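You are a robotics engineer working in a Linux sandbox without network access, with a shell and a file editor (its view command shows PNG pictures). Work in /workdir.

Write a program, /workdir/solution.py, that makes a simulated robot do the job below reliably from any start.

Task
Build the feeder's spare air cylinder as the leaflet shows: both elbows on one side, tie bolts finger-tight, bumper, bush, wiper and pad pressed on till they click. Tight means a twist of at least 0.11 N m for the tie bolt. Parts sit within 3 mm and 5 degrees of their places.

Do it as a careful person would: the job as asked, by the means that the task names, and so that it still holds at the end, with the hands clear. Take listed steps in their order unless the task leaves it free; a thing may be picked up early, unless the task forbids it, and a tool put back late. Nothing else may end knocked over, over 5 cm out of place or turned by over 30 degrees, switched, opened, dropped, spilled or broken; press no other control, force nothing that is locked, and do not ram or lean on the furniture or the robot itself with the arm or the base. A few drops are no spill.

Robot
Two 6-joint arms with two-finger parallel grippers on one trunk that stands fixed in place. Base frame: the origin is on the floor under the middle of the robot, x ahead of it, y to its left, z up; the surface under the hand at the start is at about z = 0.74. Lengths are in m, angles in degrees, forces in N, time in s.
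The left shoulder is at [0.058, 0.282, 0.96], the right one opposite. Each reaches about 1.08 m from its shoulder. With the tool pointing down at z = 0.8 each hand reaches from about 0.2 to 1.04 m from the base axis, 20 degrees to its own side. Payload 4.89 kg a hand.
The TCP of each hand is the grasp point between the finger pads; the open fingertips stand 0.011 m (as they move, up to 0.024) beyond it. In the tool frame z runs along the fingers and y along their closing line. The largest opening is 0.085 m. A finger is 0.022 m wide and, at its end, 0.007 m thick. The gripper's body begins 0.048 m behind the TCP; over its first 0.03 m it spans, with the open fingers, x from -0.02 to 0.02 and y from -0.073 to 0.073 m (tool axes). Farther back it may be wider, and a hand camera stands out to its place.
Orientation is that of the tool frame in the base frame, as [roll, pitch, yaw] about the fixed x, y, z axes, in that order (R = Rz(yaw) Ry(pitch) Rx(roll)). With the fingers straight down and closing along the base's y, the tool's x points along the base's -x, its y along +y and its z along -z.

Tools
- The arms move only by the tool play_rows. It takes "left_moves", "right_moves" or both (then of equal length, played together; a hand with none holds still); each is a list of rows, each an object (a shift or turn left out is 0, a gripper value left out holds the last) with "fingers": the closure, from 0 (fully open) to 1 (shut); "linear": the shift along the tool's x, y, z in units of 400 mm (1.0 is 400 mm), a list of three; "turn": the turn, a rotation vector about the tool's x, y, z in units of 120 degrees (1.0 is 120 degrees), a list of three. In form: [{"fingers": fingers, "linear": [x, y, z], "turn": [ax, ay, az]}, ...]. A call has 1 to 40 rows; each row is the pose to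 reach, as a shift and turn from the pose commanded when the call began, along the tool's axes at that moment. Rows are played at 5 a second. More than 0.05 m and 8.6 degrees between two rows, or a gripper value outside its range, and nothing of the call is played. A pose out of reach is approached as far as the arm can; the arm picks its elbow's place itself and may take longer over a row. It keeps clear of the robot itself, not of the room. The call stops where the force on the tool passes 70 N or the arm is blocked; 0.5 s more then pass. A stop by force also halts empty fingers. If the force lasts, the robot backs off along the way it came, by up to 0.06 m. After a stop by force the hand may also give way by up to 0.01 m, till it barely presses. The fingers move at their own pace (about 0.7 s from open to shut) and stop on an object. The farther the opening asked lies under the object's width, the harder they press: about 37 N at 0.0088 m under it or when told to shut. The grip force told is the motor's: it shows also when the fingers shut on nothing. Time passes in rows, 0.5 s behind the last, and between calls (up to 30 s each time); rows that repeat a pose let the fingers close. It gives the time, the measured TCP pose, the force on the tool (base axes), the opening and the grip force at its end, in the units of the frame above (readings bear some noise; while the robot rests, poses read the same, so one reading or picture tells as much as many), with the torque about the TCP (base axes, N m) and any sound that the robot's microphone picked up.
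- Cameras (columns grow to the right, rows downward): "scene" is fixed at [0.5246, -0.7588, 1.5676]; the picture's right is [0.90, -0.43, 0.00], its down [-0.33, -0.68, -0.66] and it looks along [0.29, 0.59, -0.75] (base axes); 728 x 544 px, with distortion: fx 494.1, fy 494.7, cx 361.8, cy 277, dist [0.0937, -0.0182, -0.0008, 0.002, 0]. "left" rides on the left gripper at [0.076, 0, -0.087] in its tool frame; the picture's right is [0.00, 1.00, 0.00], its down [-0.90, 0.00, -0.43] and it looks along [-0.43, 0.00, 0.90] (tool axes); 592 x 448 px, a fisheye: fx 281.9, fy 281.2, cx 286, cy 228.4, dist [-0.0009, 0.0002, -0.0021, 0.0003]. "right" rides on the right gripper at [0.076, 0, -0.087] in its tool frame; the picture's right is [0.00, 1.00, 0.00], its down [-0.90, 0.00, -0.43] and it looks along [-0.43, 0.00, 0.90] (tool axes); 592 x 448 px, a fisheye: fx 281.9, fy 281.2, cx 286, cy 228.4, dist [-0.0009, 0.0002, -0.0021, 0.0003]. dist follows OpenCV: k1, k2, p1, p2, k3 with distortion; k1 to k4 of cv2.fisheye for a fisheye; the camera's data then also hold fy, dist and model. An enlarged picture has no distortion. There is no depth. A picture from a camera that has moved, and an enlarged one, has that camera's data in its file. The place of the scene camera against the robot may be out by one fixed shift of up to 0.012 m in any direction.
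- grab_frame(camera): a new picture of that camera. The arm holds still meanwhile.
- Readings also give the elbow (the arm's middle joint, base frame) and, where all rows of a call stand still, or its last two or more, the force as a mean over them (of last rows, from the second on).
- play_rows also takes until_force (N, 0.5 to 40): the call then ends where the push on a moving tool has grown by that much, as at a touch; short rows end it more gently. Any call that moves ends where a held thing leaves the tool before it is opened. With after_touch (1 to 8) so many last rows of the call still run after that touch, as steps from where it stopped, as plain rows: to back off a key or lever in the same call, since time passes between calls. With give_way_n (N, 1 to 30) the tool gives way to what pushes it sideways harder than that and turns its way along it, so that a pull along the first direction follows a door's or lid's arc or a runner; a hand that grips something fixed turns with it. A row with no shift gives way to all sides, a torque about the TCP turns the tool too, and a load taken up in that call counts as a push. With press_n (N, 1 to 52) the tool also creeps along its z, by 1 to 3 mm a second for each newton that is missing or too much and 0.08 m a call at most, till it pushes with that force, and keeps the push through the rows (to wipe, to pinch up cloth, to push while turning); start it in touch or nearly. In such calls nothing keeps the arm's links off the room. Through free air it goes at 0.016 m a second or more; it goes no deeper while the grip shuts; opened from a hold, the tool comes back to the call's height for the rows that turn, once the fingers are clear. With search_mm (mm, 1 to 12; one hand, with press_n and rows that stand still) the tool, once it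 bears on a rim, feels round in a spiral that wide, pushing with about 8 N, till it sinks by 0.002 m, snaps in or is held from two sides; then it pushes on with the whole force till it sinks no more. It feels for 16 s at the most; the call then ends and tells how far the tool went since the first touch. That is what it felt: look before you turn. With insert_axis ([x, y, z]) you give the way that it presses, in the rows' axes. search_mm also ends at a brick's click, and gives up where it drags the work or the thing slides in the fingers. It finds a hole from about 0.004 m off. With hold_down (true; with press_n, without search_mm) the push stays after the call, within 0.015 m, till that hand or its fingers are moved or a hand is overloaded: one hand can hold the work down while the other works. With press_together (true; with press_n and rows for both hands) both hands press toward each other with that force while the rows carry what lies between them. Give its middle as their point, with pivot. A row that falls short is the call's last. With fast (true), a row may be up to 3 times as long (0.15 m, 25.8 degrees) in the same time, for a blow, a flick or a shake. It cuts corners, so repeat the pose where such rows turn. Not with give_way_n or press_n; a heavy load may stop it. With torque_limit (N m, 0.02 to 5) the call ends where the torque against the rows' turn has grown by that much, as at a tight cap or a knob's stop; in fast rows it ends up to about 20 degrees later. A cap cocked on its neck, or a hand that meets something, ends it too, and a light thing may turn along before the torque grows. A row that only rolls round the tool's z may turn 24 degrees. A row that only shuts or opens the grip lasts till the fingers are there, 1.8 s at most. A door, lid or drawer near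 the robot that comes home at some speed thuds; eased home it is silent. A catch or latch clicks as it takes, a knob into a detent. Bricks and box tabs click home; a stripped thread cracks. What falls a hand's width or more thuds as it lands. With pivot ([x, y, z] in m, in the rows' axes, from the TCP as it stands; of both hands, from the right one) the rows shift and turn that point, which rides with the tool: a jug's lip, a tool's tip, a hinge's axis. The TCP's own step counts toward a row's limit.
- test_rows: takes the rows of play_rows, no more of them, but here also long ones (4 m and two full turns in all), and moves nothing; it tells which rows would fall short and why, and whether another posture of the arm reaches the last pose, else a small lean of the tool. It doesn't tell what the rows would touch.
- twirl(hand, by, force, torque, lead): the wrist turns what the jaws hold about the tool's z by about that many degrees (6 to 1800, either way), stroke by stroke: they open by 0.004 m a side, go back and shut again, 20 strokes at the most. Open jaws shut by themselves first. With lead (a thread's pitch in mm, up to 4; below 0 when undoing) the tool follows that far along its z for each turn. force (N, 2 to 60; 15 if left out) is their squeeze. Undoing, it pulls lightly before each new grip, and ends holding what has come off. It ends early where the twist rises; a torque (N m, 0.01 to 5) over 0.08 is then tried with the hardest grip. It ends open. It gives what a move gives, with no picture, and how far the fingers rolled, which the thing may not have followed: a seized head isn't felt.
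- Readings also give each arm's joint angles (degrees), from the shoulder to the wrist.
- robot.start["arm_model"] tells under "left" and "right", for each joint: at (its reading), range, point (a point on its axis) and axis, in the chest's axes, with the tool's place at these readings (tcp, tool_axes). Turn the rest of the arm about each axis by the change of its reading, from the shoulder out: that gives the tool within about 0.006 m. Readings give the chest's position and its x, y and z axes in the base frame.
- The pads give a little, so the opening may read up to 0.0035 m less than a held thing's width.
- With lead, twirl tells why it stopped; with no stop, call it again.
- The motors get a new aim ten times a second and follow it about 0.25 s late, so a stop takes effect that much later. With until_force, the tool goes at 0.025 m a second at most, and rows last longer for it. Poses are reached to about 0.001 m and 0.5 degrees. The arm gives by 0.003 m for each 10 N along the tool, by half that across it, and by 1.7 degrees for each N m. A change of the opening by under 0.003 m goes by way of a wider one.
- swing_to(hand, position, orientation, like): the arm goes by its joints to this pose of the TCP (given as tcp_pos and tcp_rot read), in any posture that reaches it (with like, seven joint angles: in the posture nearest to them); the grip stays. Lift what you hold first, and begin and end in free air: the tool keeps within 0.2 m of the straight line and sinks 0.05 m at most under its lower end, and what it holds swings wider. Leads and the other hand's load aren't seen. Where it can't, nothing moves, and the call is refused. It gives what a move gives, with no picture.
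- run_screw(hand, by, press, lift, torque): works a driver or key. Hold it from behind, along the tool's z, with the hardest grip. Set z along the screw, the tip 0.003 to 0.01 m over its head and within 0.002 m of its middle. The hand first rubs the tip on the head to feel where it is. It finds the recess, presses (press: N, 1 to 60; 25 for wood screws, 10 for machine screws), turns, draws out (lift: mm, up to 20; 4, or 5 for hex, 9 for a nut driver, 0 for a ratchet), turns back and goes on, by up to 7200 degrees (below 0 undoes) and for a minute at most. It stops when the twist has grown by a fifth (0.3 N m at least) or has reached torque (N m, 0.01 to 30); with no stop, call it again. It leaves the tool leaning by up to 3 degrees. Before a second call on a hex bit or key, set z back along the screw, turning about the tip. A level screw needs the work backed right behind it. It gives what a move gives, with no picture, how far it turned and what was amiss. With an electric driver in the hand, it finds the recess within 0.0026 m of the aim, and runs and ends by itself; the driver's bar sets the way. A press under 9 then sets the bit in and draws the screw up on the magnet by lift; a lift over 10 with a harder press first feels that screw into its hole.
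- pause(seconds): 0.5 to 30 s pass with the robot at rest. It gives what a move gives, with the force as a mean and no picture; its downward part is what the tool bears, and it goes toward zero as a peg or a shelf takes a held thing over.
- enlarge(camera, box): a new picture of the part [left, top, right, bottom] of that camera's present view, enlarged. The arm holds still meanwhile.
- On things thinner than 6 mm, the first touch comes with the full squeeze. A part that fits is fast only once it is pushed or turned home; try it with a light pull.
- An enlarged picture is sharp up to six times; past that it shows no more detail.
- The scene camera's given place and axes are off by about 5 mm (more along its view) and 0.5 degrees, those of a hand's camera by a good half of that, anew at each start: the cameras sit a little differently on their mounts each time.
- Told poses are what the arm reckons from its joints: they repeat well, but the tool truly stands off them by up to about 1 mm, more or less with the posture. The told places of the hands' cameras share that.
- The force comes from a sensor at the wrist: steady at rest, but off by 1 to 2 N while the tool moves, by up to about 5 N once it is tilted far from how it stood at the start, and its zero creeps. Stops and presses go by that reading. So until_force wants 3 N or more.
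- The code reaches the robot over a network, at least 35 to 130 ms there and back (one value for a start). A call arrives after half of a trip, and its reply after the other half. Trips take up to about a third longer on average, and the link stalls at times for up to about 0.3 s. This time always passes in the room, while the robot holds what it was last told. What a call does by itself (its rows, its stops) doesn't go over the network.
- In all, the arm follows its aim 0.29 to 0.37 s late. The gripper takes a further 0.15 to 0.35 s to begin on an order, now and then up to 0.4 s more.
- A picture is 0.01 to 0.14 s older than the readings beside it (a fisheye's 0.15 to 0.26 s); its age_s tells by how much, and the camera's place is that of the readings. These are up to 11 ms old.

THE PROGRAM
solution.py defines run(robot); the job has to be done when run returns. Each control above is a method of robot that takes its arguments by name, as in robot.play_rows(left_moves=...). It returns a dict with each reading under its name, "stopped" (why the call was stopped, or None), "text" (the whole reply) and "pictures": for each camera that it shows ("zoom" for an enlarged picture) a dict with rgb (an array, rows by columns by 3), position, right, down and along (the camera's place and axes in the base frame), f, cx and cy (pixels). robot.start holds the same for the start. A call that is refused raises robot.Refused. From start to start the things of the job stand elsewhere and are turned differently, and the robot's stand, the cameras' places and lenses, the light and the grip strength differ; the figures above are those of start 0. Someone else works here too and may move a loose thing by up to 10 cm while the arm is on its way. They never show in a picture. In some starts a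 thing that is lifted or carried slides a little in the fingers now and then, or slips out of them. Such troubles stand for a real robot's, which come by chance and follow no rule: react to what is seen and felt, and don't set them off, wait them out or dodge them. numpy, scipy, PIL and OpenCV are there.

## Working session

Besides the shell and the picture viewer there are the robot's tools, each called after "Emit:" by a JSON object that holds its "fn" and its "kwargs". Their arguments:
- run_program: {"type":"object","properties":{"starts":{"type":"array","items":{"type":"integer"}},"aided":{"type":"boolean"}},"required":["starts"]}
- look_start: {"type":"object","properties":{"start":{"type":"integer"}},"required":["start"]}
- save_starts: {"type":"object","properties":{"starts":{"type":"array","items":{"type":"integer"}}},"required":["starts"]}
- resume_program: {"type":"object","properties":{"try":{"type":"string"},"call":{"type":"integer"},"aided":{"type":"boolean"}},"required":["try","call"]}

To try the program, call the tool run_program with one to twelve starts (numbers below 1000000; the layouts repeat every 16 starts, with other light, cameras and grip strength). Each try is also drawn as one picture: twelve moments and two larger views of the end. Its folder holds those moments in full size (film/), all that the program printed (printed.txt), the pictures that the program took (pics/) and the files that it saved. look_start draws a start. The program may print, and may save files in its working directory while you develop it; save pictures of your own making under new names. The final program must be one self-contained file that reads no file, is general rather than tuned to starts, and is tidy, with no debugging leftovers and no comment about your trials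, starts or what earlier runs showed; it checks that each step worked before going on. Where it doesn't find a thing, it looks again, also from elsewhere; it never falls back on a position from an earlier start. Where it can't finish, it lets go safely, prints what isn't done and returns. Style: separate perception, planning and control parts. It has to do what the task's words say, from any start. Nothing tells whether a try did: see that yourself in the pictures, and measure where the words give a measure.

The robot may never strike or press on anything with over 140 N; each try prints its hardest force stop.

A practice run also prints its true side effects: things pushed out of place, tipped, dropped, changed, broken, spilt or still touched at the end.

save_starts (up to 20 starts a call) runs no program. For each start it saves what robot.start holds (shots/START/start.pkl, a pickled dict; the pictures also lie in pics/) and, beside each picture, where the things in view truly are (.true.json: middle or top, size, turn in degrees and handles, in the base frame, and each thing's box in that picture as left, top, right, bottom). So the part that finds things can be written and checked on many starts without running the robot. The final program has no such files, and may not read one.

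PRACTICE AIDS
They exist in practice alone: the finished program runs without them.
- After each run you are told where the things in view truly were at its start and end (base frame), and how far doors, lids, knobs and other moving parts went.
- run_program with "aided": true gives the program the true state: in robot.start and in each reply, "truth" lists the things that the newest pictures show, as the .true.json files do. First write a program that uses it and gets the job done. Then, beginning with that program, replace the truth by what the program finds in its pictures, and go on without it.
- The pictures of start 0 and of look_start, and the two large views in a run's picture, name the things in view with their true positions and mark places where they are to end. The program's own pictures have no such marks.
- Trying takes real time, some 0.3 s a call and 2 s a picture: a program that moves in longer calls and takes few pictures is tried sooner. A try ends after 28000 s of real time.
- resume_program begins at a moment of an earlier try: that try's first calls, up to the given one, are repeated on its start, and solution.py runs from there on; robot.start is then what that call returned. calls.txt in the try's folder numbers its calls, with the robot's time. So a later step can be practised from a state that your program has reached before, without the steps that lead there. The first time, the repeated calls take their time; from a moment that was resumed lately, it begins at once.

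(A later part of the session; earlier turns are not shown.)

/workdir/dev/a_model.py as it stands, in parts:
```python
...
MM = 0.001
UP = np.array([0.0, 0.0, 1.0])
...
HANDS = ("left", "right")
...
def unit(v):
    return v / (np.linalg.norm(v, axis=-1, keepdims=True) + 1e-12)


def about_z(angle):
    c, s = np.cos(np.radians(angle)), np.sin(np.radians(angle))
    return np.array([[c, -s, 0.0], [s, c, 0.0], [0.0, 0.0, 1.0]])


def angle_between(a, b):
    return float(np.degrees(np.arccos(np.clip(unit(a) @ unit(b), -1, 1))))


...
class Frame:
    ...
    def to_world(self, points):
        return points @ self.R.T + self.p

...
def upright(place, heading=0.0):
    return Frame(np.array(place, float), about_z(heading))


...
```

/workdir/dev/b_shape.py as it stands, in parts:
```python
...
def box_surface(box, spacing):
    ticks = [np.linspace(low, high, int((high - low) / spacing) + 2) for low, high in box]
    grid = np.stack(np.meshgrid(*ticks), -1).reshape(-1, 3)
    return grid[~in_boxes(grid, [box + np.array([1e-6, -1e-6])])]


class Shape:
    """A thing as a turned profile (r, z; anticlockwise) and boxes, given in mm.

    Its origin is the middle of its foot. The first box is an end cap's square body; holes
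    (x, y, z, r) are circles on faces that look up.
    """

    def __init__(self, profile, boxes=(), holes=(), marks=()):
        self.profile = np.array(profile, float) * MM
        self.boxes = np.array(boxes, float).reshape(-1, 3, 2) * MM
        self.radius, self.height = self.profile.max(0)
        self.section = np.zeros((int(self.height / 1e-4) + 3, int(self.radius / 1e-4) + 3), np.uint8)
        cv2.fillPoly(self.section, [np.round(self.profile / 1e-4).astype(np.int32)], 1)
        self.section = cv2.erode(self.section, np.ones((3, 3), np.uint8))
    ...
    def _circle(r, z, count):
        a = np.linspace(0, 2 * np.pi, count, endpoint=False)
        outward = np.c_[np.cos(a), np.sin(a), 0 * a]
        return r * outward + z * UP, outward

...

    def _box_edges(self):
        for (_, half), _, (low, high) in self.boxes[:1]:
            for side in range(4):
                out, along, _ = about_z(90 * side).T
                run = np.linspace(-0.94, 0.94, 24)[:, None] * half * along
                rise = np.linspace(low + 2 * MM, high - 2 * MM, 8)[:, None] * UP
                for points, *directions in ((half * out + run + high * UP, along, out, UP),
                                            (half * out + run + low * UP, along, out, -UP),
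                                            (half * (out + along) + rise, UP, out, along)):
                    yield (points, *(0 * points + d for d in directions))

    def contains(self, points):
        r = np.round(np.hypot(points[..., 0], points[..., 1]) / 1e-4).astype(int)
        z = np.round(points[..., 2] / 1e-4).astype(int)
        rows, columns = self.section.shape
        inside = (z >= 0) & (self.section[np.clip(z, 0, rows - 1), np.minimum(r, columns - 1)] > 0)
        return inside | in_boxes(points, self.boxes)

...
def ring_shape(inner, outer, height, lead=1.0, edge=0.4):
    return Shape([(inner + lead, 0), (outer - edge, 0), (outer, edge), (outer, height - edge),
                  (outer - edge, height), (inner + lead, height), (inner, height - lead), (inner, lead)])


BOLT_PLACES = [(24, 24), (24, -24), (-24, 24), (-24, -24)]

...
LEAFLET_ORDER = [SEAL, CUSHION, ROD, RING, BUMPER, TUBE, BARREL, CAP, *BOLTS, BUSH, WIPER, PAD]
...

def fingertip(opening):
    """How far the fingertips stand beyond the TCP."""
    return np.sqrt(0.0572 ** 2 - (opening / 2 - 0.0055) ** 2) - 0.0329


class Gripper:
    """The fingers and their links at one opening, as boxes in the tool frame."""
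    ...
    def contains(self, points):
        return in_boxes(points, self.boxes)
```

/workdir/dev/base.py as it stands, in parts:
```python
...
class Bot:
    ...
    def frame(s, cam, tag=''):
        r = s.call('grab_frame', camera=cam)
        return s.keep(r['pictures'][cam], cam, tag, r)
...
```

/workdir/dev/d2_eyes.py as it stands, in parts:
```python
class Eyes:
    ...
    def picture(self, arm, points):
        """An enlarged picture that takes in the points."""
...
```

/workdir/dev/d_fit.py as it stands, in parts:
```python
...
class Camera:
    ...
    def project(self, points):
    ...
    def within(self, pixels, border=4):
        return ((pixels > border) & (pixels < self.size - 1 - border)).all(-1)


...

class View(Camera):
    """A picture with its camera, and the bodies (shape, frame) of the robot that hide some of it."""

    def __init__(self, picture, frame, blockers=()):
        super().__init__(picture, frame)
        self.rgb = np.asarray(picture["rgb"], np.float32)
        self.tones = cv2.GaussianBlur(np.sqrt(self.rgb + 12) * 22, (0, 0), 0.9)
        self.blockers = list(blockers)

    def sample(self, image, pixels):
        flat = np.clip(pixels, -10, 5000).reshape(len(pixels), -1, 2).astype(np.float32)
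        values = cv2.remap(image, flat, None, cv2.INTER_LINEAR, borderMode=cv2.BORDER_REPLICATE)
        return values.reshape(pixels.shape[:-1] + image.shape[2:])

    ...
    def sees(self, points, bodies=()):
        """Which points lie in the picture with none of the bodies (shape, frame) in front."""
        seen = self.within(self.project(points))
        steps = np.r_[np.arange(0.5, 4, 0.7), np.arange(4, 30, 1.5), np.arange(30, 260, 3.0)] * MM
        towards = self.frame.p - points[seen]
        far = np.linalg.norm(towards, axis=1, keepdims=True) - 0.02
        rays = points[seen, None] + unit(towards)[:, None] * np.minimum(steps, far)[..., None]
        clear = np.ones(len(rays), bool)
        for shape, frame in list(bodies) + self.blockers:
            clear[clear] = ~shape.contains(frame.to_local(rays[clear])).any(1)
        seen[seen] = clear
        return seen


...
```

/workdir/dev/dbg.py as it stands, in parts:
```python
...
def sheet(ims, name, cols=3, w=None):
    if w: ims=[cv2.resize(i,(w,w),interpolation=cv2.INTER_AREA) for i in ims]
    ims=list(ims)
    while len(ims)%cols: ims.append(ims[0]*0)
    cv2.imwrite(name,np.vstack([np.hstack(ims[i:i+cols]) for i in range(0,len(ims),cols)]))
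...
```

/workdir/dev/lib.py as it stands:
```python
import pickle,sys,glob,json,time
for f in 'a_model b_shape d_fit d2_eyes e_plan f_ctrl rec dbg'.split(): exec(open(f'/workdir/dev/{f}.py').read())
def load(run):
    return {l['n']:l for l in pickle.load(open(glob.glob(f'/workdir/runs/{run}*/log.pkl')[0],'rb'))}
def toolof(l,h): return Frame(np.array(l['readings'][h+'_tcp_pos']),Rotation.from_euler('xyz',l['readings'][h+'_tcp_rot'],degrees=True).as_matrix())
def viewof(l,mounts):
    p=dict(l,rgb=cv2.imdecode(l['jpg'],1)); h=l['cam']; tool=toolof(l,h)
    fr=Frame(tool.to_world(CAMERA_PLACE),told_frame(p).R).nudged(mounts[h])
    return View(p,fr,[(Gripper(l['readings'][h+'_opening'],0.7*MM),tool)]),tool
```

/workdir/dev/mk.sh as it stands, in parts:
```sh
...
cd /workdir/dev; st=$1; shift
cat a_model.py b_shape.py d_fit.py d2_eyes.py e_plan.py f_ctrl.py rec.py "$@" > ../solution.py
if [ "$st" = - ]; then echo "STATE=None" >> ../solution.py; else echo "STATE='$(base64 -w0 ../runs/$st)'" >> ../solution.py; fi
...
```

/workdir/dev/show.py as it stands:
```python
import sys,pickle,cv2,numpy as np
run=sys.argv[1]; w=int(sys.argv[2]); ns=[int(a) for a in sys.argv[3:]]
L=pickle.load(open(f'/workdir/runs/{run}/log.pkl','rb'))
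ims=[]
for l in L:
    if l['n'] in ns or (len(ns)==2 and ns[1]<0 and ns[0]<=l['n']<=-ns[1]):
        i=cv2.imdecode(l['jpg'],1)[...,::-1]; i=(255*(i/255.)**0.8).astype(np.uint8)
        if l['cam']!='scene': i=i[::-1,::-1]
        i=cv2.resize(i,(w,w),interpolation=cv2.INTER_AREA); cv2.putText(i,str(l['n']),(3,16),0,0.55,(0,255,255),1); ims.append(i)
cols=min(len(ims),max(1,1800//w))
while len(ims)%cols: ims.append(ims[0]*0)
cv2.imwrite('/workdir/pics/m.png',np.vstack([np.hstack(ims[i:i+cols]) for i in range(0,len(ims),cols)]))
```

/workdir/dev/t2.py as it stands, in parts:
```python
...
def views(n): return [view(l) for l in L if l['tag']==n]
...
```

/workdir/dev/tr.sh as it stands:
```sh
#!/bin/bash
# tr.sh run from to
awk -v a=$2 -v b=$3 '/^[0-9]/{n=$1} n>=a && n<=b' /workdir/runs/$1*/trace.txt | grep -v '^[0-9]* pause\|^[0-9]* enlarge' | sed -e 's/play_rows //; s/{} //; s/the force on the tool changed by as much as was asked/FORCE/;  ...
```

```bash
cd /workdir/dev; cat >> lib.py <<'E'
Z6={h:np.zeros(6) for h in HANDS}
def truths(L):
    T={}
    for l in L.values():
        for t in l.get('truth') or []: T[(t['name'],round(t['centre'][1],2) if t['name']=='tie bolt' else 0)]=t
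    out={}; k=0
    for (n,_),t in T.items():
        c=np.array(t['centre']); c[2]=t['foot_top_z'][0]
        if n=='tie bolt': k+=1; n=f'tie bolt {k}'
        out[n]=(upright(c,t['yaw']+90)@upright([0.0145,0,0]) if n=='front cap' else upright(c,t['yaw']),t)
    return out
E
cat > t3.py <<'E'
exec(open('/workdir/dev/lib.py').read())
import collections
R=sorted(glob.glob('/workdir/runs/027_*')); C=collections.defaultdict(list); ims=[]
X,Y=np.meshgrid(np.arange(1.3,0.3,-0.002),np.arange(0.8,-0.75,-0.002),indexing='ij')
for r in R:
    L=load(r.split('/')[-1]); T=truths(L); V=[viewof(l,Z6)[0] for l in L.values()]
    if r==R[0]:
        for n,(f,t) in T.items():
            if n not in [p.name for p in LEAFLET_ORDER]: print(t)
    F=T['piston stand'][0].p-[.1,.25,0]
    print(r[-2:],F[:2],{n[:6]:((f.p-F)[:2].round(2).tolist(),t['yaw']) for n,(f,t) in T.items() if n not in [p.name for p in LEAFLET_ORDER] and n[:3] not in('peg','bol','pis')})
    for v in V:
        G=np.dstack([X,Y,0*X+.74])[::8,::8].reshape(-1,3); G=G[(np.abs(G[:,1])<.55)&(G[:,0]<1.0)&(G[:,0]>.4)]; G=G[v.sees(G)]
        teal=np.median(v.sample(v.rgb,v.project(G)),0); C['teal'].append(teal)
        for p in LEAFLET_ORDER:
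            a,b,z=p.face; P=T[p.name][0].to_world(Shape._circle((a+b)/2*MM,z*MM,24)[0])
            if v.sees(P).all() and angle_between(v.frame.p-P[0],UP)<45:
                C[p.name[:8]].append(np.log((np.median(v.sample(v.rgb,v.project(P)),0)+10)/(teal+10)))
        for n,q in (('peg board',[0.05,0.03,.012]),('bolt holder',[0,0.02,.05])):
            P=T[n][0].to_world(np.array([q]))
            if v.sees(P).all(): C['wood'].append(np.log((v.sample(v.rgb,v.project(P))[0]+10)/(teal+10)))
        if r==R[-1]: ims.append(v.sample(v.rgb,v.project(np.dstack([X,Y,0*X+.74])))[...,::-1].astype(np.uint8))
np.set_printoptions(precision=2)
for n,c in C.items():
    c=np.array(c)
    if n!='teal': c=np.c_[c[:,0]-c[:,1],c[:,2]-c[:,1],c[:,1]]
    print(n,len(c),*np.percentile(c,[5,50,95],axis=0).T)
sheet([cv2.resize(i,None,fx=.77,fy=.77,interpolation=cv2.INTER_AREA) for i in ims],'/workdir/pics/m.png',3)
E
python3 t3.py
```

```text
{'name': 'peg board', 'centre': [0.762, 0.25, 0.751], 'size': [0.28, 0.072, 0.022], 'yaw': -84.0, 'tilt': 0, 'foot_top_z': [0.74, 0.762]}
{'name': 'piston stand', 'centre': [0.875, 0.21, 0.748], 'size': [0.072, 0.072, 0.016], 'yaw': -90.0, 'tilt': 0, 'foot_top_z': [0.74, 0.756]}
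{'name': 'leaflet', 'centre': [1.065, 0.131, 0.873], 'size': [0.42, 0.193, 0.265], 'yaw': -79.0, 'tilt': 0, 'foot_top_z': [0.74, 1.005]}
{'name': 'bolt holder', 'centre': [0.774, -0.325, 0.765], 'size': [0.18, 0.056, 0.05], 'yaw': -109.0, 'tilt': 0, 'foot_top_z': [0.74, 0.79]}
16 [ 0.775 -0.04 ] {'leafle': ([0.29, 0.17], -79.0)}
17 [0.775 0.06 ] {'parts ': ([0.31, -0.48], -90.0)}
18 [0.675 0.06 ] {'leafle': ([0.34, 0.03], -89.0), 'parts ': ([0.31, -0.48], -90.0)}
19 [ 0.725 -0.04 ] {'leafle': ([0.34, 0.07], -92.0)}
20 [ 0.775 -0.04 ] {}Traceback (most recent call last):
  File "/workdir/dev/t3.py", line 10, in <module>
    F=T['piston stand'][0].p-[.1,.25,0]
      ~^^^^^^^^^^^^^^^^
KeyError: 'piston stand'
```

View /workdir/pics/m.png

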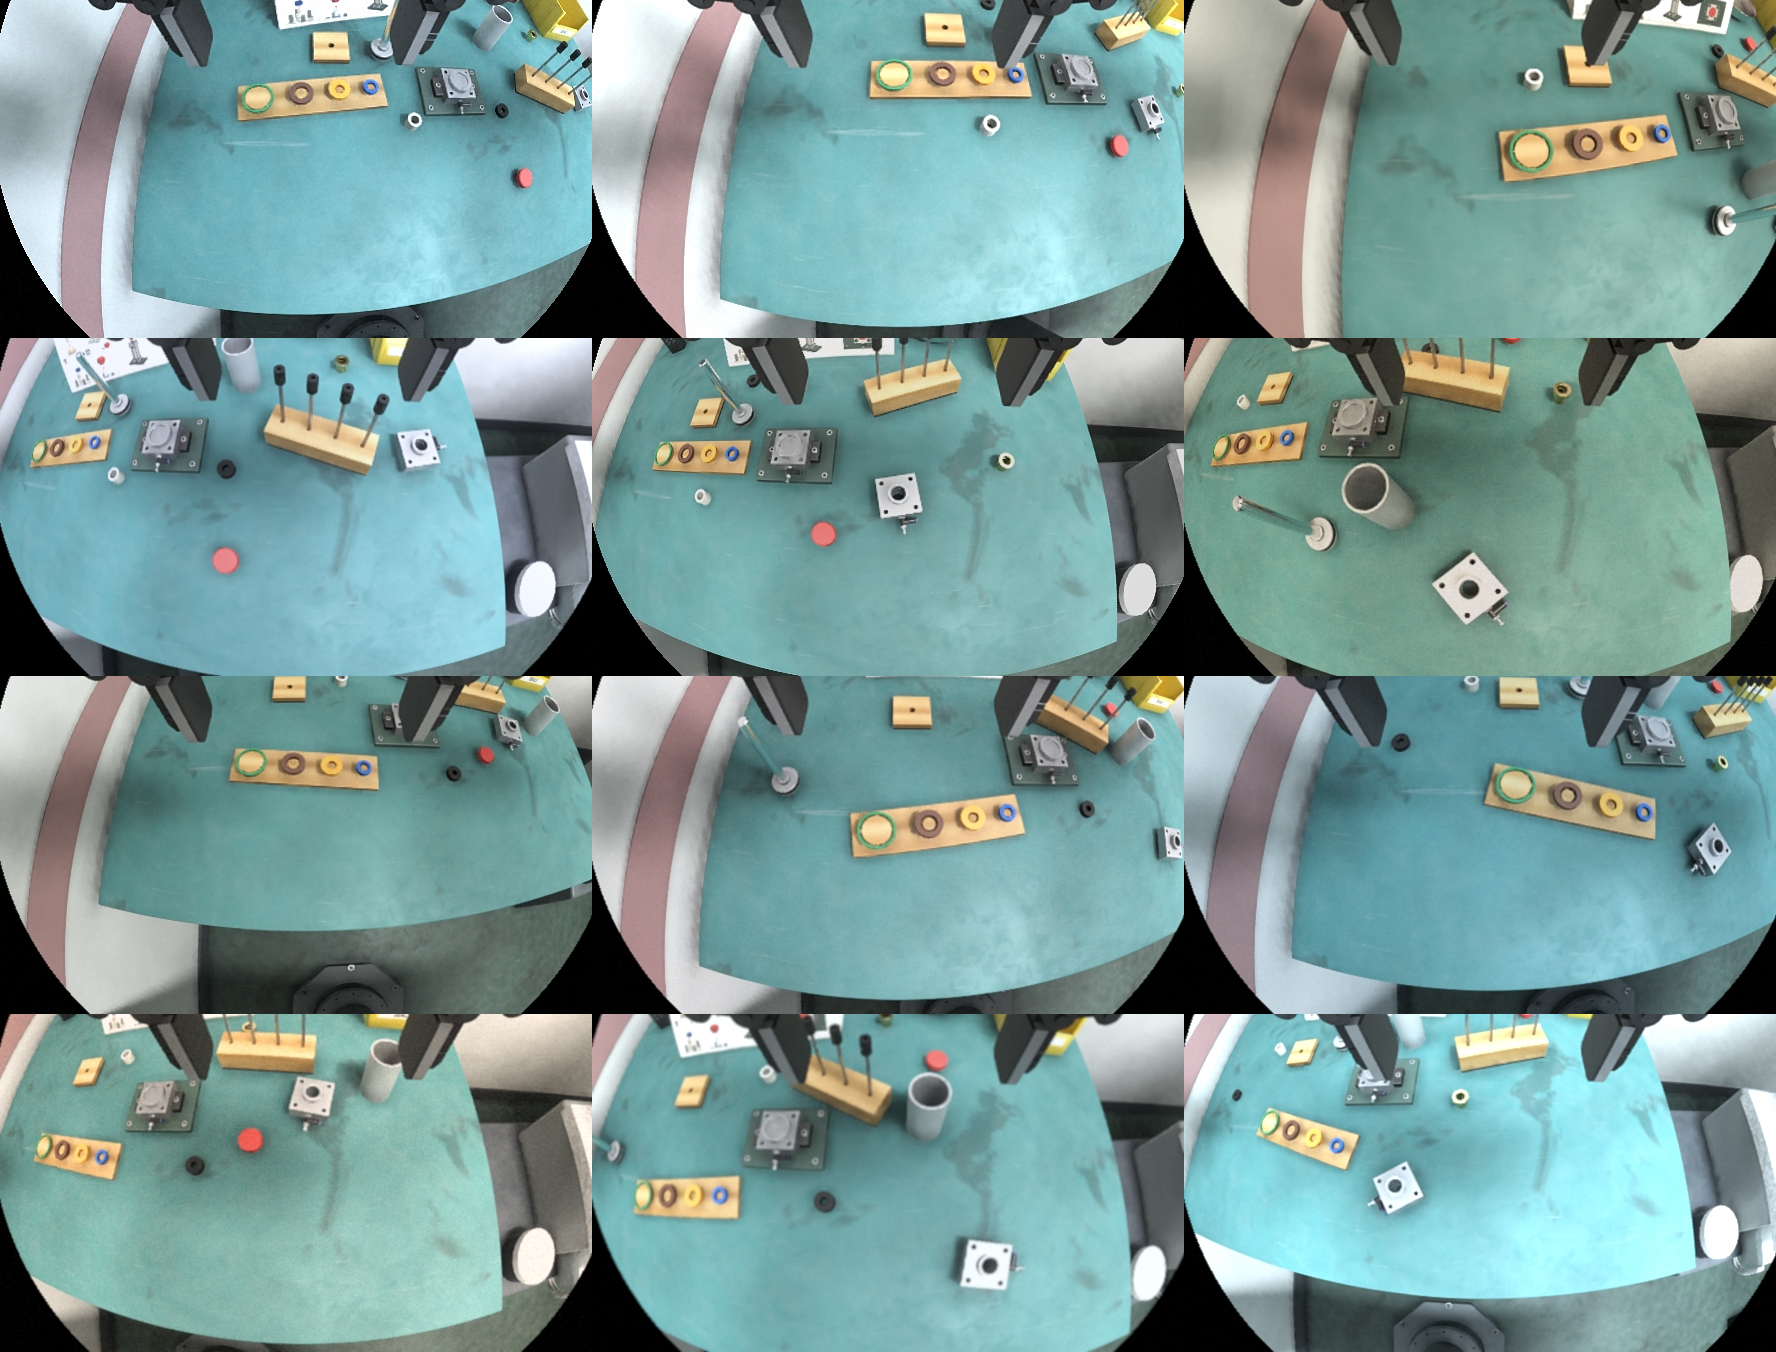

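```bash
cd /workdir/dev; rm -f ../pics/m.png; python3 - <<'E'
s=open('t3.py').read()
a=s.index("    if r==R[0]:"); b=s.index("    for v in V:")
s=s[:a]+s[b:]
s=s.replace("            P=T[n][0].to_world(np.array([q]))","            if n not in T: continue\n            P=T[n][0].to_world(np.array([q]))")
open('t3.py','w').write(s)
E
python3 t3.py
```

```text
teal 72 [ 99.19 113.46 136.14] [137.34 161.79 191.14] [124.61 153.9  184.92]
green se 35 [-0.06  0.05  0.29] [-0.35 -0.3  -0.24] [-0.28 -0.06  0.07]
piston r 37 [0.25 0.3  0.33] [0.   0.03 0.05] [-0.18  0.24  0.42]
brown se 39 [0.51 0.59 0.62] [-0.22 -0.12 -0.06] [-0.7  -0.41 -0.16]
orange b 39 [0.33 0.46 0.67] [-0.73 -0.47 -0.14] [-0.08  0.22  0.39]
white st 34 [0.15 0.28 0.33] [-0.02  0.02  0.06] [-0.1   0.23  0.43]
blue wip 39 [-0.02  0.06  0.37] [0.05 0.34 0.45] [-0.39 -0.16  0.07]
wood 123 [0.29 0.44 0.52] [-0.32 -0.23  0.01] [-1.18  0.14  0.31]
black cu 43 [0.26 0.3  0.32] [0.01 0.02 0.04] [-1.05 -0.73 -0.49]
barrel 25 [0.06 0.27 0.32] [-0.    0.03  0.05] [-0.12  0.07  0.33]
front ca 27 [0.29 0.33 0.35] [-0.    0.03  0.08] [0.06 0.19 0.42]
tie bolt 67 [0.14 0.3  0.37] [-0.03  0.03  0.06] [-1.02 -0.76 -0.11]
red push 33 [0.7  0.88 1.18] [-0.02  0.    0.03] [-0.47 -0.2  -0.05]
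flanged  30 [0.06 0.29 0.4 ] [-0.21 -0.1   0.02] [-0.23  0.14  0.41]
```

View /workdir/pics/m.png

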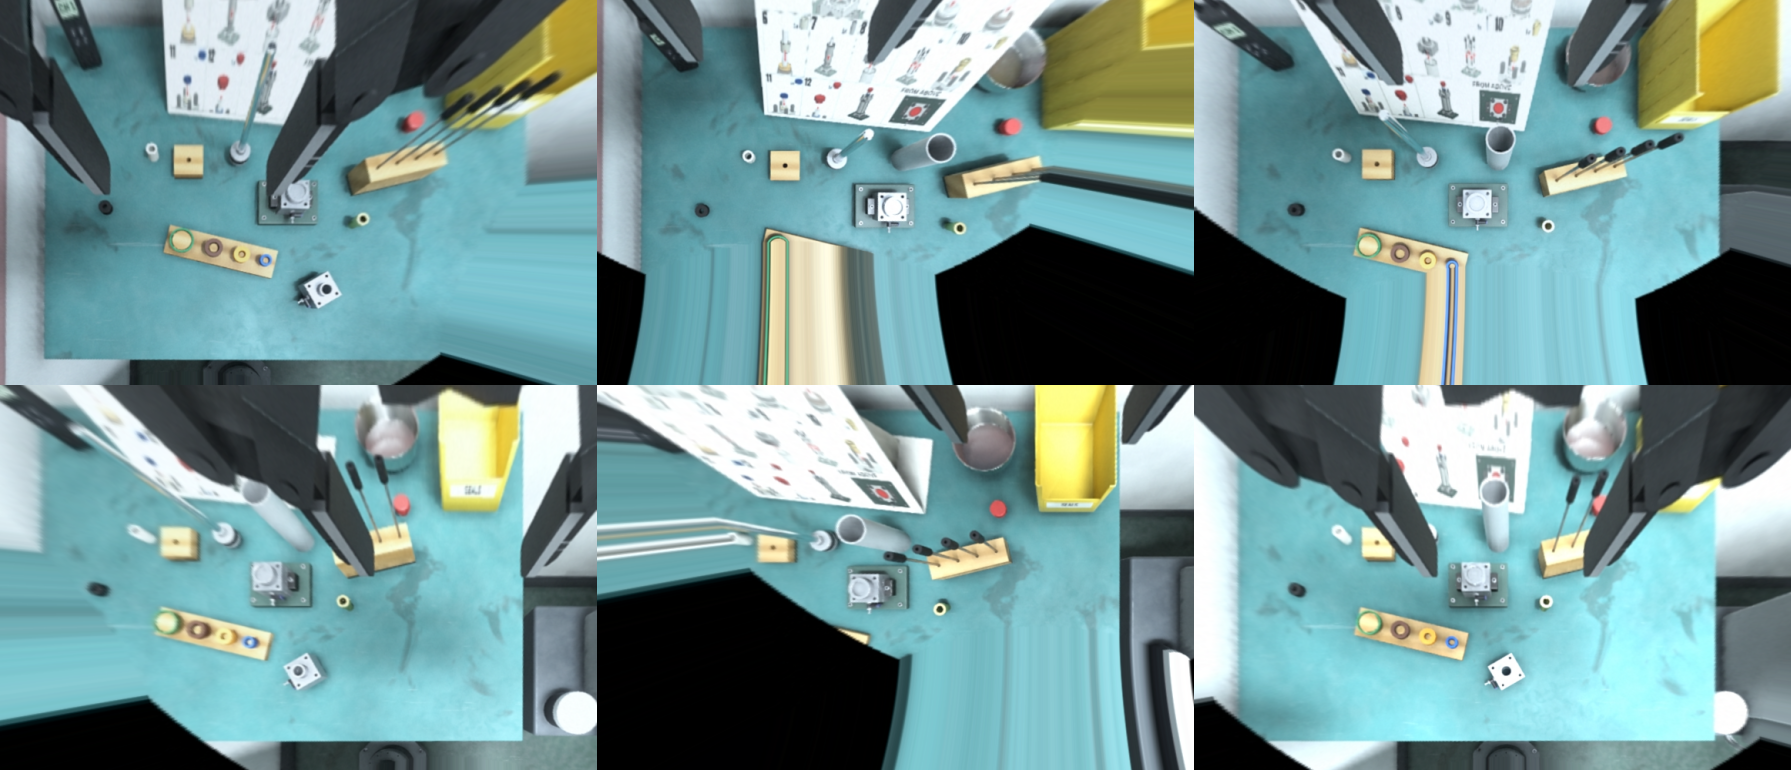

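```bash
cd /workdir; dev/tr.sh 021 30 52 175; rm -f pics/m.png; python3 dev/show.py 021_start11 450 30 -52
```

```text
30 r n=17 t=52.1 [0.3589, -0.4782, 1.0992] [180.0, 0.2, -180.0] F[-0.1, 0.0, 0.2] T[0.0, 0.01, 0.0] o=0.0852 g=0.0 
31 l n=1 t=53.9 [0.3587, 0.2986, 1.1002] [180.0, 0.0, -179.7] F[0.2, -0.3, 0.0] T[0.02, 0.01, 0.01] o=0.03 g=0.0 
32 l n=12 t=57.0 [0.6613, 0.3437, 0.8107] [139.8, -0.1, -135.0] F[2.8, 0.1, 1.4] T[-0.13, 0.21, 0.19] o=0.03 g=0.0 
33 {'uf': 4.5} l n=8 t=59.4 [0.6618, 0.3441, 0.7817] [139.8, -0.1, -135.1] F[3.2, 0.2, 1.8] T[-0.16, 0.22, 0.23] o=0.03 g=0.0 
34 l n=12 t=62.7 [0.6562, 0.3497, 0.8106] [140.3, 0.1, -135.1] F[2.9, 0.2, 1.1] T[-0.1, 0.24, 0.2] o=0.03 g=0.1 
## PLAN green seal left [45. -0. -3.] [-29.91  -0.     7.  ] 0.03 0.04 15.4
35 l n=1 t=64.2 [0.6563, 0.3496, 0.8107] [140.3, 0.1, -135.1] F[3.0, 0.2, 1.3] T[-0.12, 0.24, 0.19] o=0.018 g=0.1 
36 l n=9 t=66.8 [0.6477, 0.3584, 0.8141] [-176.9, 0.1, -135.1] F[0.1, -0.5, -0.1] T[0.09, 0.01, 0.01] o=0.018 g=0.1 
##  seen d=[-0.87 -0.51  1.34] r=[-0.43  0.05  0.04] 0.92 112 [('green seal', [0.63, 0.375, 0.761], [0.751, 0.771], 10)]
39 l n=1 t=69.0 [0.6476, 0.3576, 0.8139] [-176.9, 0.0, -135.1] F[0.0, -0.2, 0.0] T[0.06, 0.0, 0.02] o=0.018 g=0.0 
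40 l n=1 t=70.0 [0.6478, 0.3575, 0.7953] [-176.5, 0.1, -135.1] F[-0.2, -0.4, 0.1] T[0.06, -0.02, 0.02] o=0.018 g=0.1 
41 {'uf': 3} l n=11 t=72.8 [0.6472, 0.3579, 0.7869] [-176.5, 0.1, -135.1] F[-0.2, 0.1, 0.9] T[0.0, -0.01, 0.02] o=0.0184 g=0.1 stopped in row 11: FORCE
42 l n=1 t=74.4 [0.6472, 0.3579, 0.7869] [-176.5, 0.1, -135.1] F[-0.3, 0.0, 0.2] T[0.01, -0.05, 0.02] o=0.0068 g=29.3 
##  gripped 0.0068 [-0.3  0.   0.2] True
43 l n=3 t=75.7 [0.643, 0.3618, 0.8163] [-176.5, 0.1, -135.1] F[0.1, -0.3, -0.7] T[0.06, 0.01, 0.0] o=0.0068 g=29.2 
44 l n=14 t=79.4 [0.6113, -0.0655, 0.8217] [173.3, 0.4, 150.1] F[0.4, -0.4, 0.2] T[0.07, 0.07, 0.02] o=0.0068 g=29.7 
##  in hand, free d=[-0.12  0.29  0.29] r=[0.39 0.17 0.01] 0.98 91 0.0068 [('green seal', [0.625, -0.041, 0.801], [0.798, 0.804], 1)]
##  in hand, level d=[0.04 0.39 0.  ] r=[0.66 0.18 0.01] 0.99 90
47 l n=1 t=81.7 [0.611, -0.0655, 0.8175] [173.7, 0.4, 150.2] F[0.3, 0.0, 0.2] T[0.02, 0.05, 0.02] o=0.0068 g=29.3 
48 {'uf': 8} l n=4 t=83.0 [0.6112, -0.065, 0.8144] [173.7, 0.4, 150.2] F[0.2, -0.2, 1.7] T[0.05, 0.03, 0.01] o=0.0068 g=29.3 stopped in row 4: FORCE
##  down True d=[ 0.09  0.51 11.22] r=[ 0.03 -0.08  0.11] [ 0.2 -0.2  1.7] 0
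49 l n=1 t=84.4 [0.6112, -0.0649, 0.8144] [173.8, 0.4, 150.2] F[0.3, -0.1, 0.0] T[0.03, 0.03, 0.02] o=0.0148 g=0.1 
50 l n=3 t=85.7 [0.611, -0.0651, 0.8645] [173.8, 0.4, 150.1] F[0.0, -0.4, -0.4] T[0.07, -0.01, -0.01] o=0.0148 g=0.0 
##  placed d=[-0.44  0.18  0.43] r=[-0. -0. -0.] 0.92 97 [('green seal', [0.625, -0.041, 0.782], [0.78, 0.785], 0), ('piston rod', [0.748, -0.037, 0.833], [0.74, 0.927], 0)]
## PLAN black cushion left [-120.   -0.    0.] [-29.91  -0.     0.  ] 0.57 0.05 0.2
```

View /workdir/pics/m.png

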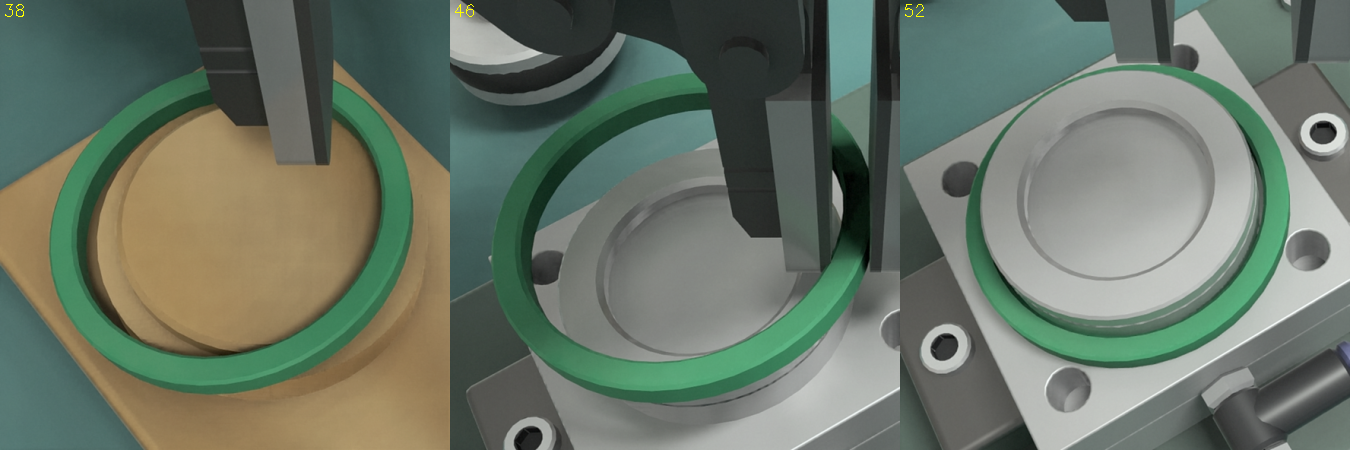

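```bash
cd /workdir/dev; mkdir -p old; cp a_model.py b_shape.py d_fit.py d2_eyes.py e_plan.py f_ctrl.py j1.py old/; python3 - <<'E'
s=open('b_shape.py').read()
a=s.index("    def _box_edges(self):"); b=s.index("    def contains(self, points):")
s=s[:a]+'''    def _box_edges(self):
        for (_, half_x), (_, half_y), (low, high) in self.boxes[:1]:
            half = np.array([half_x, half_y, 0])
            for side in range(4):
                out, along, _ = about_z(90 * side).T
                run = np.linspace(-0.94, 0.94, 24)[:, None] * half * along
                rise = np.linspace(low + 2 * MM, high - 2 * MM, 8)[:, None] * UP
                for points, *directions in ((half * out + run + high * UP, along, out, UP),
                                            (half * out + run + low * UP, along, out, -UP),
                                            (half * (out + along) + rise, UP, out, along)):
                    yield (points, *(0 * points + d for d in directions))

'''+s[b:]
s=s.replace('''    Its origin is the middle of its foot. The first box is an end cap's square body; holes
    (x, y, z, r) are circles on faces that look up.
''','''    Its origin is the middle of its foot. The first box is its main block, holes (x, y, z, r) are
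    circles on faces that look up, and marks (r, z) are lines round its wall.
''')
a=s.index("BOLT_PLACES ="); b=s.index("def fingertip(")
s=s[:a]+'''def block_shape(length, width, height):
    return Shape([(0, 0), (2, 0), (2, 2), (0, 2)], [(-length / 2, length / 2, -width / 2, width / 2, 0, height)])


@dataclass(frozen=True)
class Face:
    """The level face by which a thing is known from above: a ring, or a rectangle; in mm."""
    colour: str
    height: float
    inner: float = 0
    outer: float = np.inf
    sides: tuple = (np.inf, np.inf)

    @property
    def size(self):
        return min(self.outer, np.hypot(*self.sides) / 2)

    @property
    def headings(self):
        if np.isfinite(self.outer):
            return [0.0]
        return np.arange(0, 90 if self.sides[0] == self.sides[1] else 180, np.degrees(6 / self.size))

    def covers(self, x, y):
        r = np.hypot(x, y)
        return (r >= self.inner) & (r <= self.outer) & (abs(x) <= self.sides[0] / 2) & (abs(y) <= self.sides[1] / 2)

    def points(self):
        x, y = np.mgrid[-self.size:self.size:25j, -self.size:self.size:25j]
        return np.dstack([x, y, 0 * x + self.height])[self.covers(x, y)] * MM


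@dataclass(frozen=True, eq=False)
class Thing:
    name: str
    shape: Shape
    face: Face
    foot: float        # height of its foot over the bench where it is laid out; all heights in mm


@dataclass(frozen=True, eq=False)
class Part(Thing):
    width: float       # across the place where it is gripped
    grip: float        # height of the fingers' lowest point over its foot
    tilts: tuple       # tilts of the hand that keep it clear of the rod, best first
    seat: float        # height of its foot over the bench when fitted
    entry: float       # height over the seat at which it first meets the assembly
    clicks: bool = False


BOLT_PLACES = [(24, 24), (-24, -24), (24, -24), (-24, 24)]

FIXTURE = Thing("fixture", Shape(
    [(0, 40), (24.6, 40), (24.6, 49), (23.6, 50), (17.5, 50), (16.5, 49), (16.5, 47), (0, 47)],
    boxes=[(-33, 33, -33, 33, 12, 40), (-55, 55, -76, 76, 0, 12), (-18, 18, -49, 49, 12, 26),
           (-62, -33, -6, 6, 21, 33), (-47, -37, -26, 0, 22, 32)],
    holes=[(x, y, 40, 4.0) for x, y in BOLT_PLACES]), Face("slate", 12, 52, sides=(110, 152)), 0)
PEG_BOARD = Thing("peg board", block_shape(280, 72, 12), Face("wood", 12, sides=(280, 72)), 0)
HOLDER = Thing("bolt holder", block_shape(180, 56, 50), Face("wood", 50, sides=(180, 56)), 0)
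STAND = Thing("piston stand", block_shape(72, 72, 16), Face("wood", 16, 7, sides=(72, 72)), 0)

ANY_TILT, SLANTED = (0, 15, 25, 35), (45, 41, 49)

SEAL = Part("green seal", ring_shape(25.1, 29.5, 5, 0.8), Face("green", 5, 25.1, 29.5), 18, 6.8, 0, (7, -7), 40, 12)
CUSHION = Part("black cushion", ring_shape(6, 16, 12), Face("black", 12, 0, 16), 0, 32, 4, ANY_TILT, 47, 3)
ROD = Part("piston rod", Shape(
    [(0, 0), (4.6, 0), (5.6, 1), (5.6, 9), (23.5, 9), (24.5, 10), (24.5, 13.8), (24.5, 20.4), (24.5, 24), (23.5, 25),
     (12, 25), (12, 32), (11, 33), (8, 33), (8, 185), (6, 187), (0, 187)]),
    Face("grey", 25, 12, 24.5), 0, 16, 158, (25, 15, 35, 0, 45), 50, 9)
RING = Part("brown sensing ring", ring_shape(12.5, 22, 8), Face("brown", 8, 13, 22), 18, 44, -1, SLANTED, 75, 162)
BUMPER = Part("orange bumper", ring_shape(8.4, 20, 8), Face("orange", 8, 9, 20), 18, 40, -1, SLANTED, 83, 154, True)
TUBE = Part("white stop tube", ring_shape(8.5, 13.5, 22), Face("grey", 22, 9, 13.5), 0, 27, 3, SLANTED, 91, 146)
BARREL = Part("barrel", ring_shape(25, 28.5, 110, 1.2), Face("grey", 110, 25, 28.5), 0, 57, 76, SLANTED, 45, 192)
CAP = Part("front cap", Shape(
    [(12.4, 0), (23.6, 0), (24.6, 1), (24.6, 6), (16, 7), (16, 30), (16, 41.6), (15.6, 42), (12.4, 42), (11.4, 41),
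     (11.4, 1)],
    boxes=[(-33, 33, -33, 33, 6, 30), (-62, -33, -6, 6, 12, 24), (-47, -37, -26, 0, 13, 23)],
    holes=[(x, y, 30, 3.8) for x, y in BOLT_PLACES]),
    Face("grey", 30, 12, sides=(66, 66)), 0, 66, 9, (45, 41, 49, 37), 149, 88)
BOLT_SHAPE = Shape([(0, 0), (2.95, 0), (2.95, 144), (7.5, 144), (7.5, 170), (2.7, 170), (2.7, 166), (0, 166)],
                   marks=[(2.95, 0), (2.95, 15.5)])
BOLTS = [Part(f"tie bolt {k + 1}", BOLT_SHAPE, Face("black", 170, 0, 7.5), 6, 15, 153, (0, 15, 25, 35, 45), 39, 140)
         for k in range(4)]
BUSH = Part("flanged bush", Shape(
    [(9.3, 0), (10.4, 0), (11, 0.6), (11, 20), (14.5, 20), (14.5, 28.5), (14, 29), (9.3, 29), (8.4, 28), (8.4, 1)]),
    Face("brass", 29, 9, 14.5), 0, 29, 21.5, ANY_TILT, 171, 66, True)
WIPER = Part("blue wiper", ring_shape(8.3, 14.5, 8), Face("blue", 8, 9, 14.5), 18, 29, 2.2, ANY_TILT, 200, 37, True)
PAD = Part("red pusher pad", Shape(
    [(9.4, 0), (13, 0), (13, 10.5), (20, 10.5), (20, 20), (18, 22), (0, 22), (0, 10), (8.4, 10), (8.4, 1)]),
    Face("red", 22, 0, 19), 0, 40, 9, ANY_TILT, 227, 10, True)

LEAFLET_ORDER = [SEAL, CUSHION, ROD, RING, BUMPER, TUBE, BARREL, CAP, *BOLTS, BUSH, WIPER, PAD]


'''+s[b:]
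open('b_shape.py','w').write(s)

s=open('d_fit.py').read()
a=s.index("class View(Camera):"); b=s.index("    def sample(self")
s=s[:a]+'''# Ranges of redness, blueness and lightness: logarithms, taken against the teal of the bench.
COLOURS = {
    "teal": ((-0.14, 0.14), (-0.08, 0.1), (-0.75, 0.7)),
    "slate": ((0.09, 0.4), (-0.1, 0.1), (-1.5, 0.1)),
    "grey": ((0.15, 0.43), (-0.04, 0.12), (-0.4, 1.5)),
    "black": ((0.13, 0.43), (-0.08, 0.12), (-3.0, -0.3)),
    "green": ((-0.4, 0.26), (-0.6, -0.14), (-1.0, 0.5)),
    "brown": ((0.45, 0.74), (-0.27, -0.02), (-1.3, -0.05)),
    "orange": ((0.3, 0.95), (-1.6, -0.33), (-0.5, 1.0)),
    "blue": ((-0.6, 0.32), (0.15, 1.0), (-1.0, 0.5)),
    "red": ((0.62, 1.8), (-0.12, 0.14), (-1.2, 0.3)),
    "brass": ((0.0, 0.48), (-0.45, -0.04), (-0.6, 1.5)),
    "wood": ((0.3, 0.62), (-0.45, -0.09), (-0.5, 0.8)),
}


def likeness(hues, colour):
    """How well hues match a colour, from 0 to 1."""
    low, high = np.array(COLOURS[colour], np.float32).T
    margins = np.minimum(hues - low, high - hues) / np.array([0.06, 0.05, 0.15], np.float32)
    return np.clip(0.5 + np.minimum(np.minimum(margins[..., 0], margins[..., 1]), margins[..., 2]), 0, 1)


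class View(Camera):
    """A picture with its camera, and the gripper (shape, frame) that hides some of it."""

    def __init__(self, picture, frame, gripper):
        super().__init__(picture, frame)
        self.rgb = np.asarray(picture["rgb"], np.float32)
        self.tones = cv2.GaussianBlur(np.sqrt(self.rgb + 12) * 22, (0, 0), 0.9)
        self.gripper = gripper
        self.hues = None

    def bench_colour(self, height):
        x, y = np.mgrid[0.45:1.0:0.02, -0.55:0.55:0.02]
        points = np.dstack([x, y, 0 * x + height]).reshape(-1, 3)
        points = points[unit(self.frame.p - points)[:, 2] > 0.65]
        return np.median(self.sample(self.rgb, self.project(points[self.sees(points)])), axis=0)

    def balance(self, teal):
        red, green, blue = cv2.split(np.log((cv2.GaussianBlur(self.rgb, (0, 0), 0.5) + 10) / (teal + 10)))
        self.hues = np.dstack([red - green, blue - green, green])

    def colour_share(self, thing, frame, others=()):
        """The share of the thing's face that has its colour, and the share of that face in sight."""
        points = frame.to_world(thing.face.points())
        seen = self.sees(points, others)
        if not seen.any():
            return 0.0, 0.0
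        hues = self.sample(self.hues, self.project(points[seen]))
        return float(likeness(hues, thing.face.colour).mean()), float(seen.mean())

'''+s[b:]
s=s.replace("list(bodies) + self.blockers","[*bodies, self.gripper]")
s=s.replace('''        return ((pixels > border) & (pixels < self.size - 1 - border)).all(-1)''','''        inside = ((pixels > border) & (pixels < self.size - 1 - border)).all(-1)
        if self.model == "fisheye":
            inside &= np.linalg.norm(pixels - self.centre, axis=-1) < 0.98 * self.focal[0]
        return inside''')
open('d_fit.py','w').write(s)
s=open('lib.py').read()
s=s.replace("[(Gripper(l['readings'][h+'_opening'],0.7*MM),tool)]","(Gripper(l['readings'][h+'_opening'],0.7*MM),tool)").replace("d_fit d2_eyes","d_fit d1_top d2_eyes")
open('lib.py','w').write(s)
E
cat > d1_top.py <<'E'


def edge_field(tones, floor, scale=1.0):
    """The direction of edges as a doubled angle (cosine, sine), fading out where they are faint."""
    gx, gy = (cv2.Sobel(tones, cv2.CV_32F, *order, scale=scale / 8) for order in ((1, 0), (0, 1)))
    xx, yy, xy = ((a * b) @ np.ones(3, np.float32) for a, b in ((gx, gx), (gy, gy), (gx, gy)))
    return np.dstack([xx - yy, 2 * xy]) / (np.sqrt(xx + yy) + floor)[..., None] ** 2


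class TopView:
    """Wide pictures laid over one another on level planes; columns run along x and rows along y."""

    CELL = 2 * MM
    CORNER = np.array([0.27, -0.76])
    SIZE = (496, 784)

    def __init__(self, views, height):
        self.views, self.height = views, height
        self.masks = [self._open_part(view) for view in views]
        self.bare = np.max([likeness(self._lay(view.hues, pixels), "teal") * (weight > 0.1)
                            for view, pixels, weight in self._planes(0.0)], axis=0) > 0.5

    @staticmethod
    def _open_part(view):
        mask = view.within(np.dstack(np.meshgrid(*map(np.arange, view.size)))).astype(np.uint8)
        gripper, tool = view.gripper
        for box in gripper.boxes:
            corners = view.project(tool.to_world(box_surface(box, 0.01)))
            cv2.fillConvexPoly(mask, cv2.convexHull(corners.astype(np.int32)), 0)
        return cv2.erode(mask, np.ones((7, 7), np.uint8)).astype(np.float32)

    @staticmethod
    def _lay(image, pixels):
        return cv2.remap(image, pixels, None, cv2.INTER_LINEAR)

    def place(self, column, row, rise=0.0):
        x, y = self.CORNER[0] + self.CELL * column, self.CORNER[1] + self.CELL * row
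        return np.stack([x, y, 0 * x + self.height + rise], -1)

    def _planes(self, rise):
        """For each view: where the cells of a plane lie in it, and how well it sees them."""
        coarse = self.place(*np.meshgrid(*(np.arange(3.5, size, 8) for size in self.SIZE)), rise)
        for view, mask in zip(self.views, self.masks):
            pixels = cv2.resize(view.project(coarse).astype(np.float32), self.SIZE)
            steepness = cv2.resize(unit(view.frame.p - coarse)[..., 2].astype(np.float32) ** 5, self.SIZE)
            yield view, pixels, self._lay(mask, pixels) * steepness

    def _layers(self, rise, colour):
        """The colour's likeness and the edge field on a plane, as means over the views."""
        total, weights = 0, 0.02
        for view, pixels, weight in self._planes(rise):
            layers = [self._lay(likeness(view.hues, colour), pixels), edge_field(self._lay(view.tones, pixels), 3)]
            total, weights = total + np.dstack(layers) * weight[..., None], weights + weight
        return cv2.split(total / weights[..., None])

    def _stencils(self, face, heading):
        half = int(face.size * MM / self.CELL) + 6
        fine = np.arange(-3 * half - 1, 3 * half + 2) * self.CELL / MM / 3
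        x, y = np.einsum("ji,jkl->ikl", about_z(heading)[:2, :2], np.meshgrid(fine, fine))
        cover = cv2.resize(face.covers(x, y).astype(np.float32), (2 * half + 1,) * 2, interpolation=cv2.INTER_AREA)
        beside = cv2.dilate(cover, np.ones((9, 9))) - cv2.dilate(cover, np.ones((3, 3)))
        gy, gx = np.gradient(cv2.GaussianBlur(cover, (0, 0), 0.6))
        slope = np.hypot(gx, gy) + 1e-6
        return (cover / cover.sum() - 0.5 * beside / beside.sum(),
                (gx * gx - gy * gy) / slope / slope.sum(), 2 * gx * gy / slope / slope.sum())

    def candidates(self, face, foot, count):
        """The likeliest frames, with their scores, of a thing with that face whose foot is that high."""
        layers = self._layers(foot + face.height * MM, face.colour)
        best, headings = np.zeros_like(layers[0]), np.zeros_like(layers[0])
        for heading in face.headings:
            colour, cosine, sine = (cv2.filter2D(layer, -1, stencil)
                                    for layer, stencil in zip(layers, self._stencils(face, heading)))
            score = np.maximum(colour, 0) * (cosine + sine)
            headings[score > best] = heading
            best = np.maximum(best, score)
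        rows, columns = np.nonzero((best == cv2.dilate(best, np.ones((21, 21)))) & (best > 0.02))
        peaks = sorted(zip(best[rows, columns], rows, columns), reverse=True)[:count]
        return [(score, upright(self.place(column, row, foot), headings[row, column])) for score, row, column in peaks]
E
cat > t4.py <<'E'
exec(open('/workdir/dev/lib.py').read())
R=sorted(glob.glob('/workdir/runs/027_*'))[int(sys.argv[1])::2]
for r in R:
    L=load(r.split('/')[-1]); T=truths(L); V=[viewof(l,Z6)[0] for l in L.values()]; t0=time.time()
    for v in V: v.balance(v.bench_colour(.74))
    top=TopView(V,.74); out=[]
    for p in [FIXTURE,PEG_BOARD,HOLDER,STAND]+[p for p in LEAFLET_ORDER if p not in BOLTS[1:]]:
        C=top.candidates(p.face,p.foot*MM,8)
        tr=[T[b.name][0].p for b in (BOLTS if p in BOLTS else [p]) if b.name in T] or [C[0][1].p]
        ok=[min(np.linalg.norm(c[1].p-t) for t in tr)<0.012 for c in C]
        good=[c[0] for c,o in zip(C,ok) if o]; bad=[c[0] for c,o in zip(C,ok) if not o]+[0]
        g=min(good) if len(good)>=len(tr) else 0
        out.append(f"{p.name.split()[-1 if p not in BOLTS else 1][:4]} {g*100:.0f}/{bad[0]*100:.0f}"+('!' if g<bad[0] else ''))
    print(r[-2:],round(time.time()-t0),' '.join(out))
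E
(python3 t4.py 0 & python3 t4.py 1; wait)
```

```text
17 14 fixt 26/25 boar 46/26 hold 36/14 stan 70/22 seal 52/0 cush 55/27 rod 31/16 ring 47/4 bump 17/8 tube 51/33 barr 39/14 cap 52/32 bolt 0/49! bush 16/21! wipe 46/3 pad 59/8
19 14 fixt 27/12 boar 51/28 hold 42/12 stan 54/28 seal 59/2 cush 53/19 rod 33/17 ring 50/6 bump 26/8 tube 53/16 barr 59/15 cap 58/20 bolt 24/39! bush 44/15 wipe 60/0 pad 65/4
21 14 fixt 27/14 boar 54/16 hold 41/26 stan 71/30 seal 48/0 cush 38/25 rod 30/19 ring 45/8 bump 42/10 tube 62/17 barr 57/14 cap 55/37 bolt 0/45! bush 37/14 wipe 52/0 pad 54/8
23 14 fixt 26/15 boar 56/19 hold 49/12 stan 76/33 seal 63/0 cush 55/18 rod 29/16 ring 53/6 bump 34/8 tube 58/18 barr 64/14 cap 57/26 bolt 0/37! bush 32/16 wipe 63/0 pad 67/7
25 13 fixt 24/14 boar 55/16 hold 52/16 stan 76/33 seal 56/0 cush 55/18 rod 39/17 ring 50/5 bump 44/6 tube 66/19 barr 54/14 cap 58/31 bolt 23/46! bush 55/13 wipe 61/0 pad 67/9
30 13 fixt 25/25 boar 47/25 hold 45/17 stan 71/28 seal 51/0 cush 54/28 rod 35/12 ring 45/8 bump 34/9 tube 38/17 barr 43/14 cap 45/23 bolt 0/51! bush 33/23 wipe 36/0 pad 59/6
16 15 fixt 25/15 boar 45/27 hold 50/21 stan 70/26 seal 47/0 cush 43/19 rod 32/15 ring 44/4 bump 31/7 tube 47/16 barr 37/13 cap 40/32 bolt 0/44! bush 54/16 wipe 48/0 pad 62/8
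18 14 fixt 27/15 boar 48/16 hold 49/24 stan 61/28 seal 51/0 cush 50/24 rod 34/15 ring 46/5 bump 42/10 tube 63/19 barr 51/15 cap 51/34 bolt 26/44! bush 40/13 wipe 48/0 pad 70/6
20 15 fixt 29/16 boar 50/14 hold 46/13 stan 63/28 seal 62/0 cush 54/21 rod 33/25 ring 50/6 bump 27/7 tube 59/23 barr 52/16 cap 59/25 bolt 0/46! bush 56/16 wipe 60/0 pad 68/3
22 14 fixt 27/12 boar 58/20 hold 51/21 stan 76/33 seal 61/0 cush 52/20 rod 37/17 ring 51/4 bump 33/11 tube 69/21 barr 59/11 cap 52/31 bolt 26/41! bush 57/14 wipe 61/0 pad 73/5
24 13 fixt 26/16 boar 50/18 hold 46/19 stan 68/25 seal 47/0 cush 43/17 rod 33/16 ring 43/6 bump 40/11 tube 52/17 barr 62/18 cap 69/22 bolt 0/69! bush 42/15 wipe 42/0 pad 67/7
26 13 fixt 25/13 boar 47/25 hold 51/22 stan 73/29 seal 48/0 cush 49/17 rod 44/16 ring 43/5 bump 45/8 tube 51/24 barr 61/19 cap 67/34 bolt 0/57! bush 39/15 wipe 51/0 pad 67/7
```

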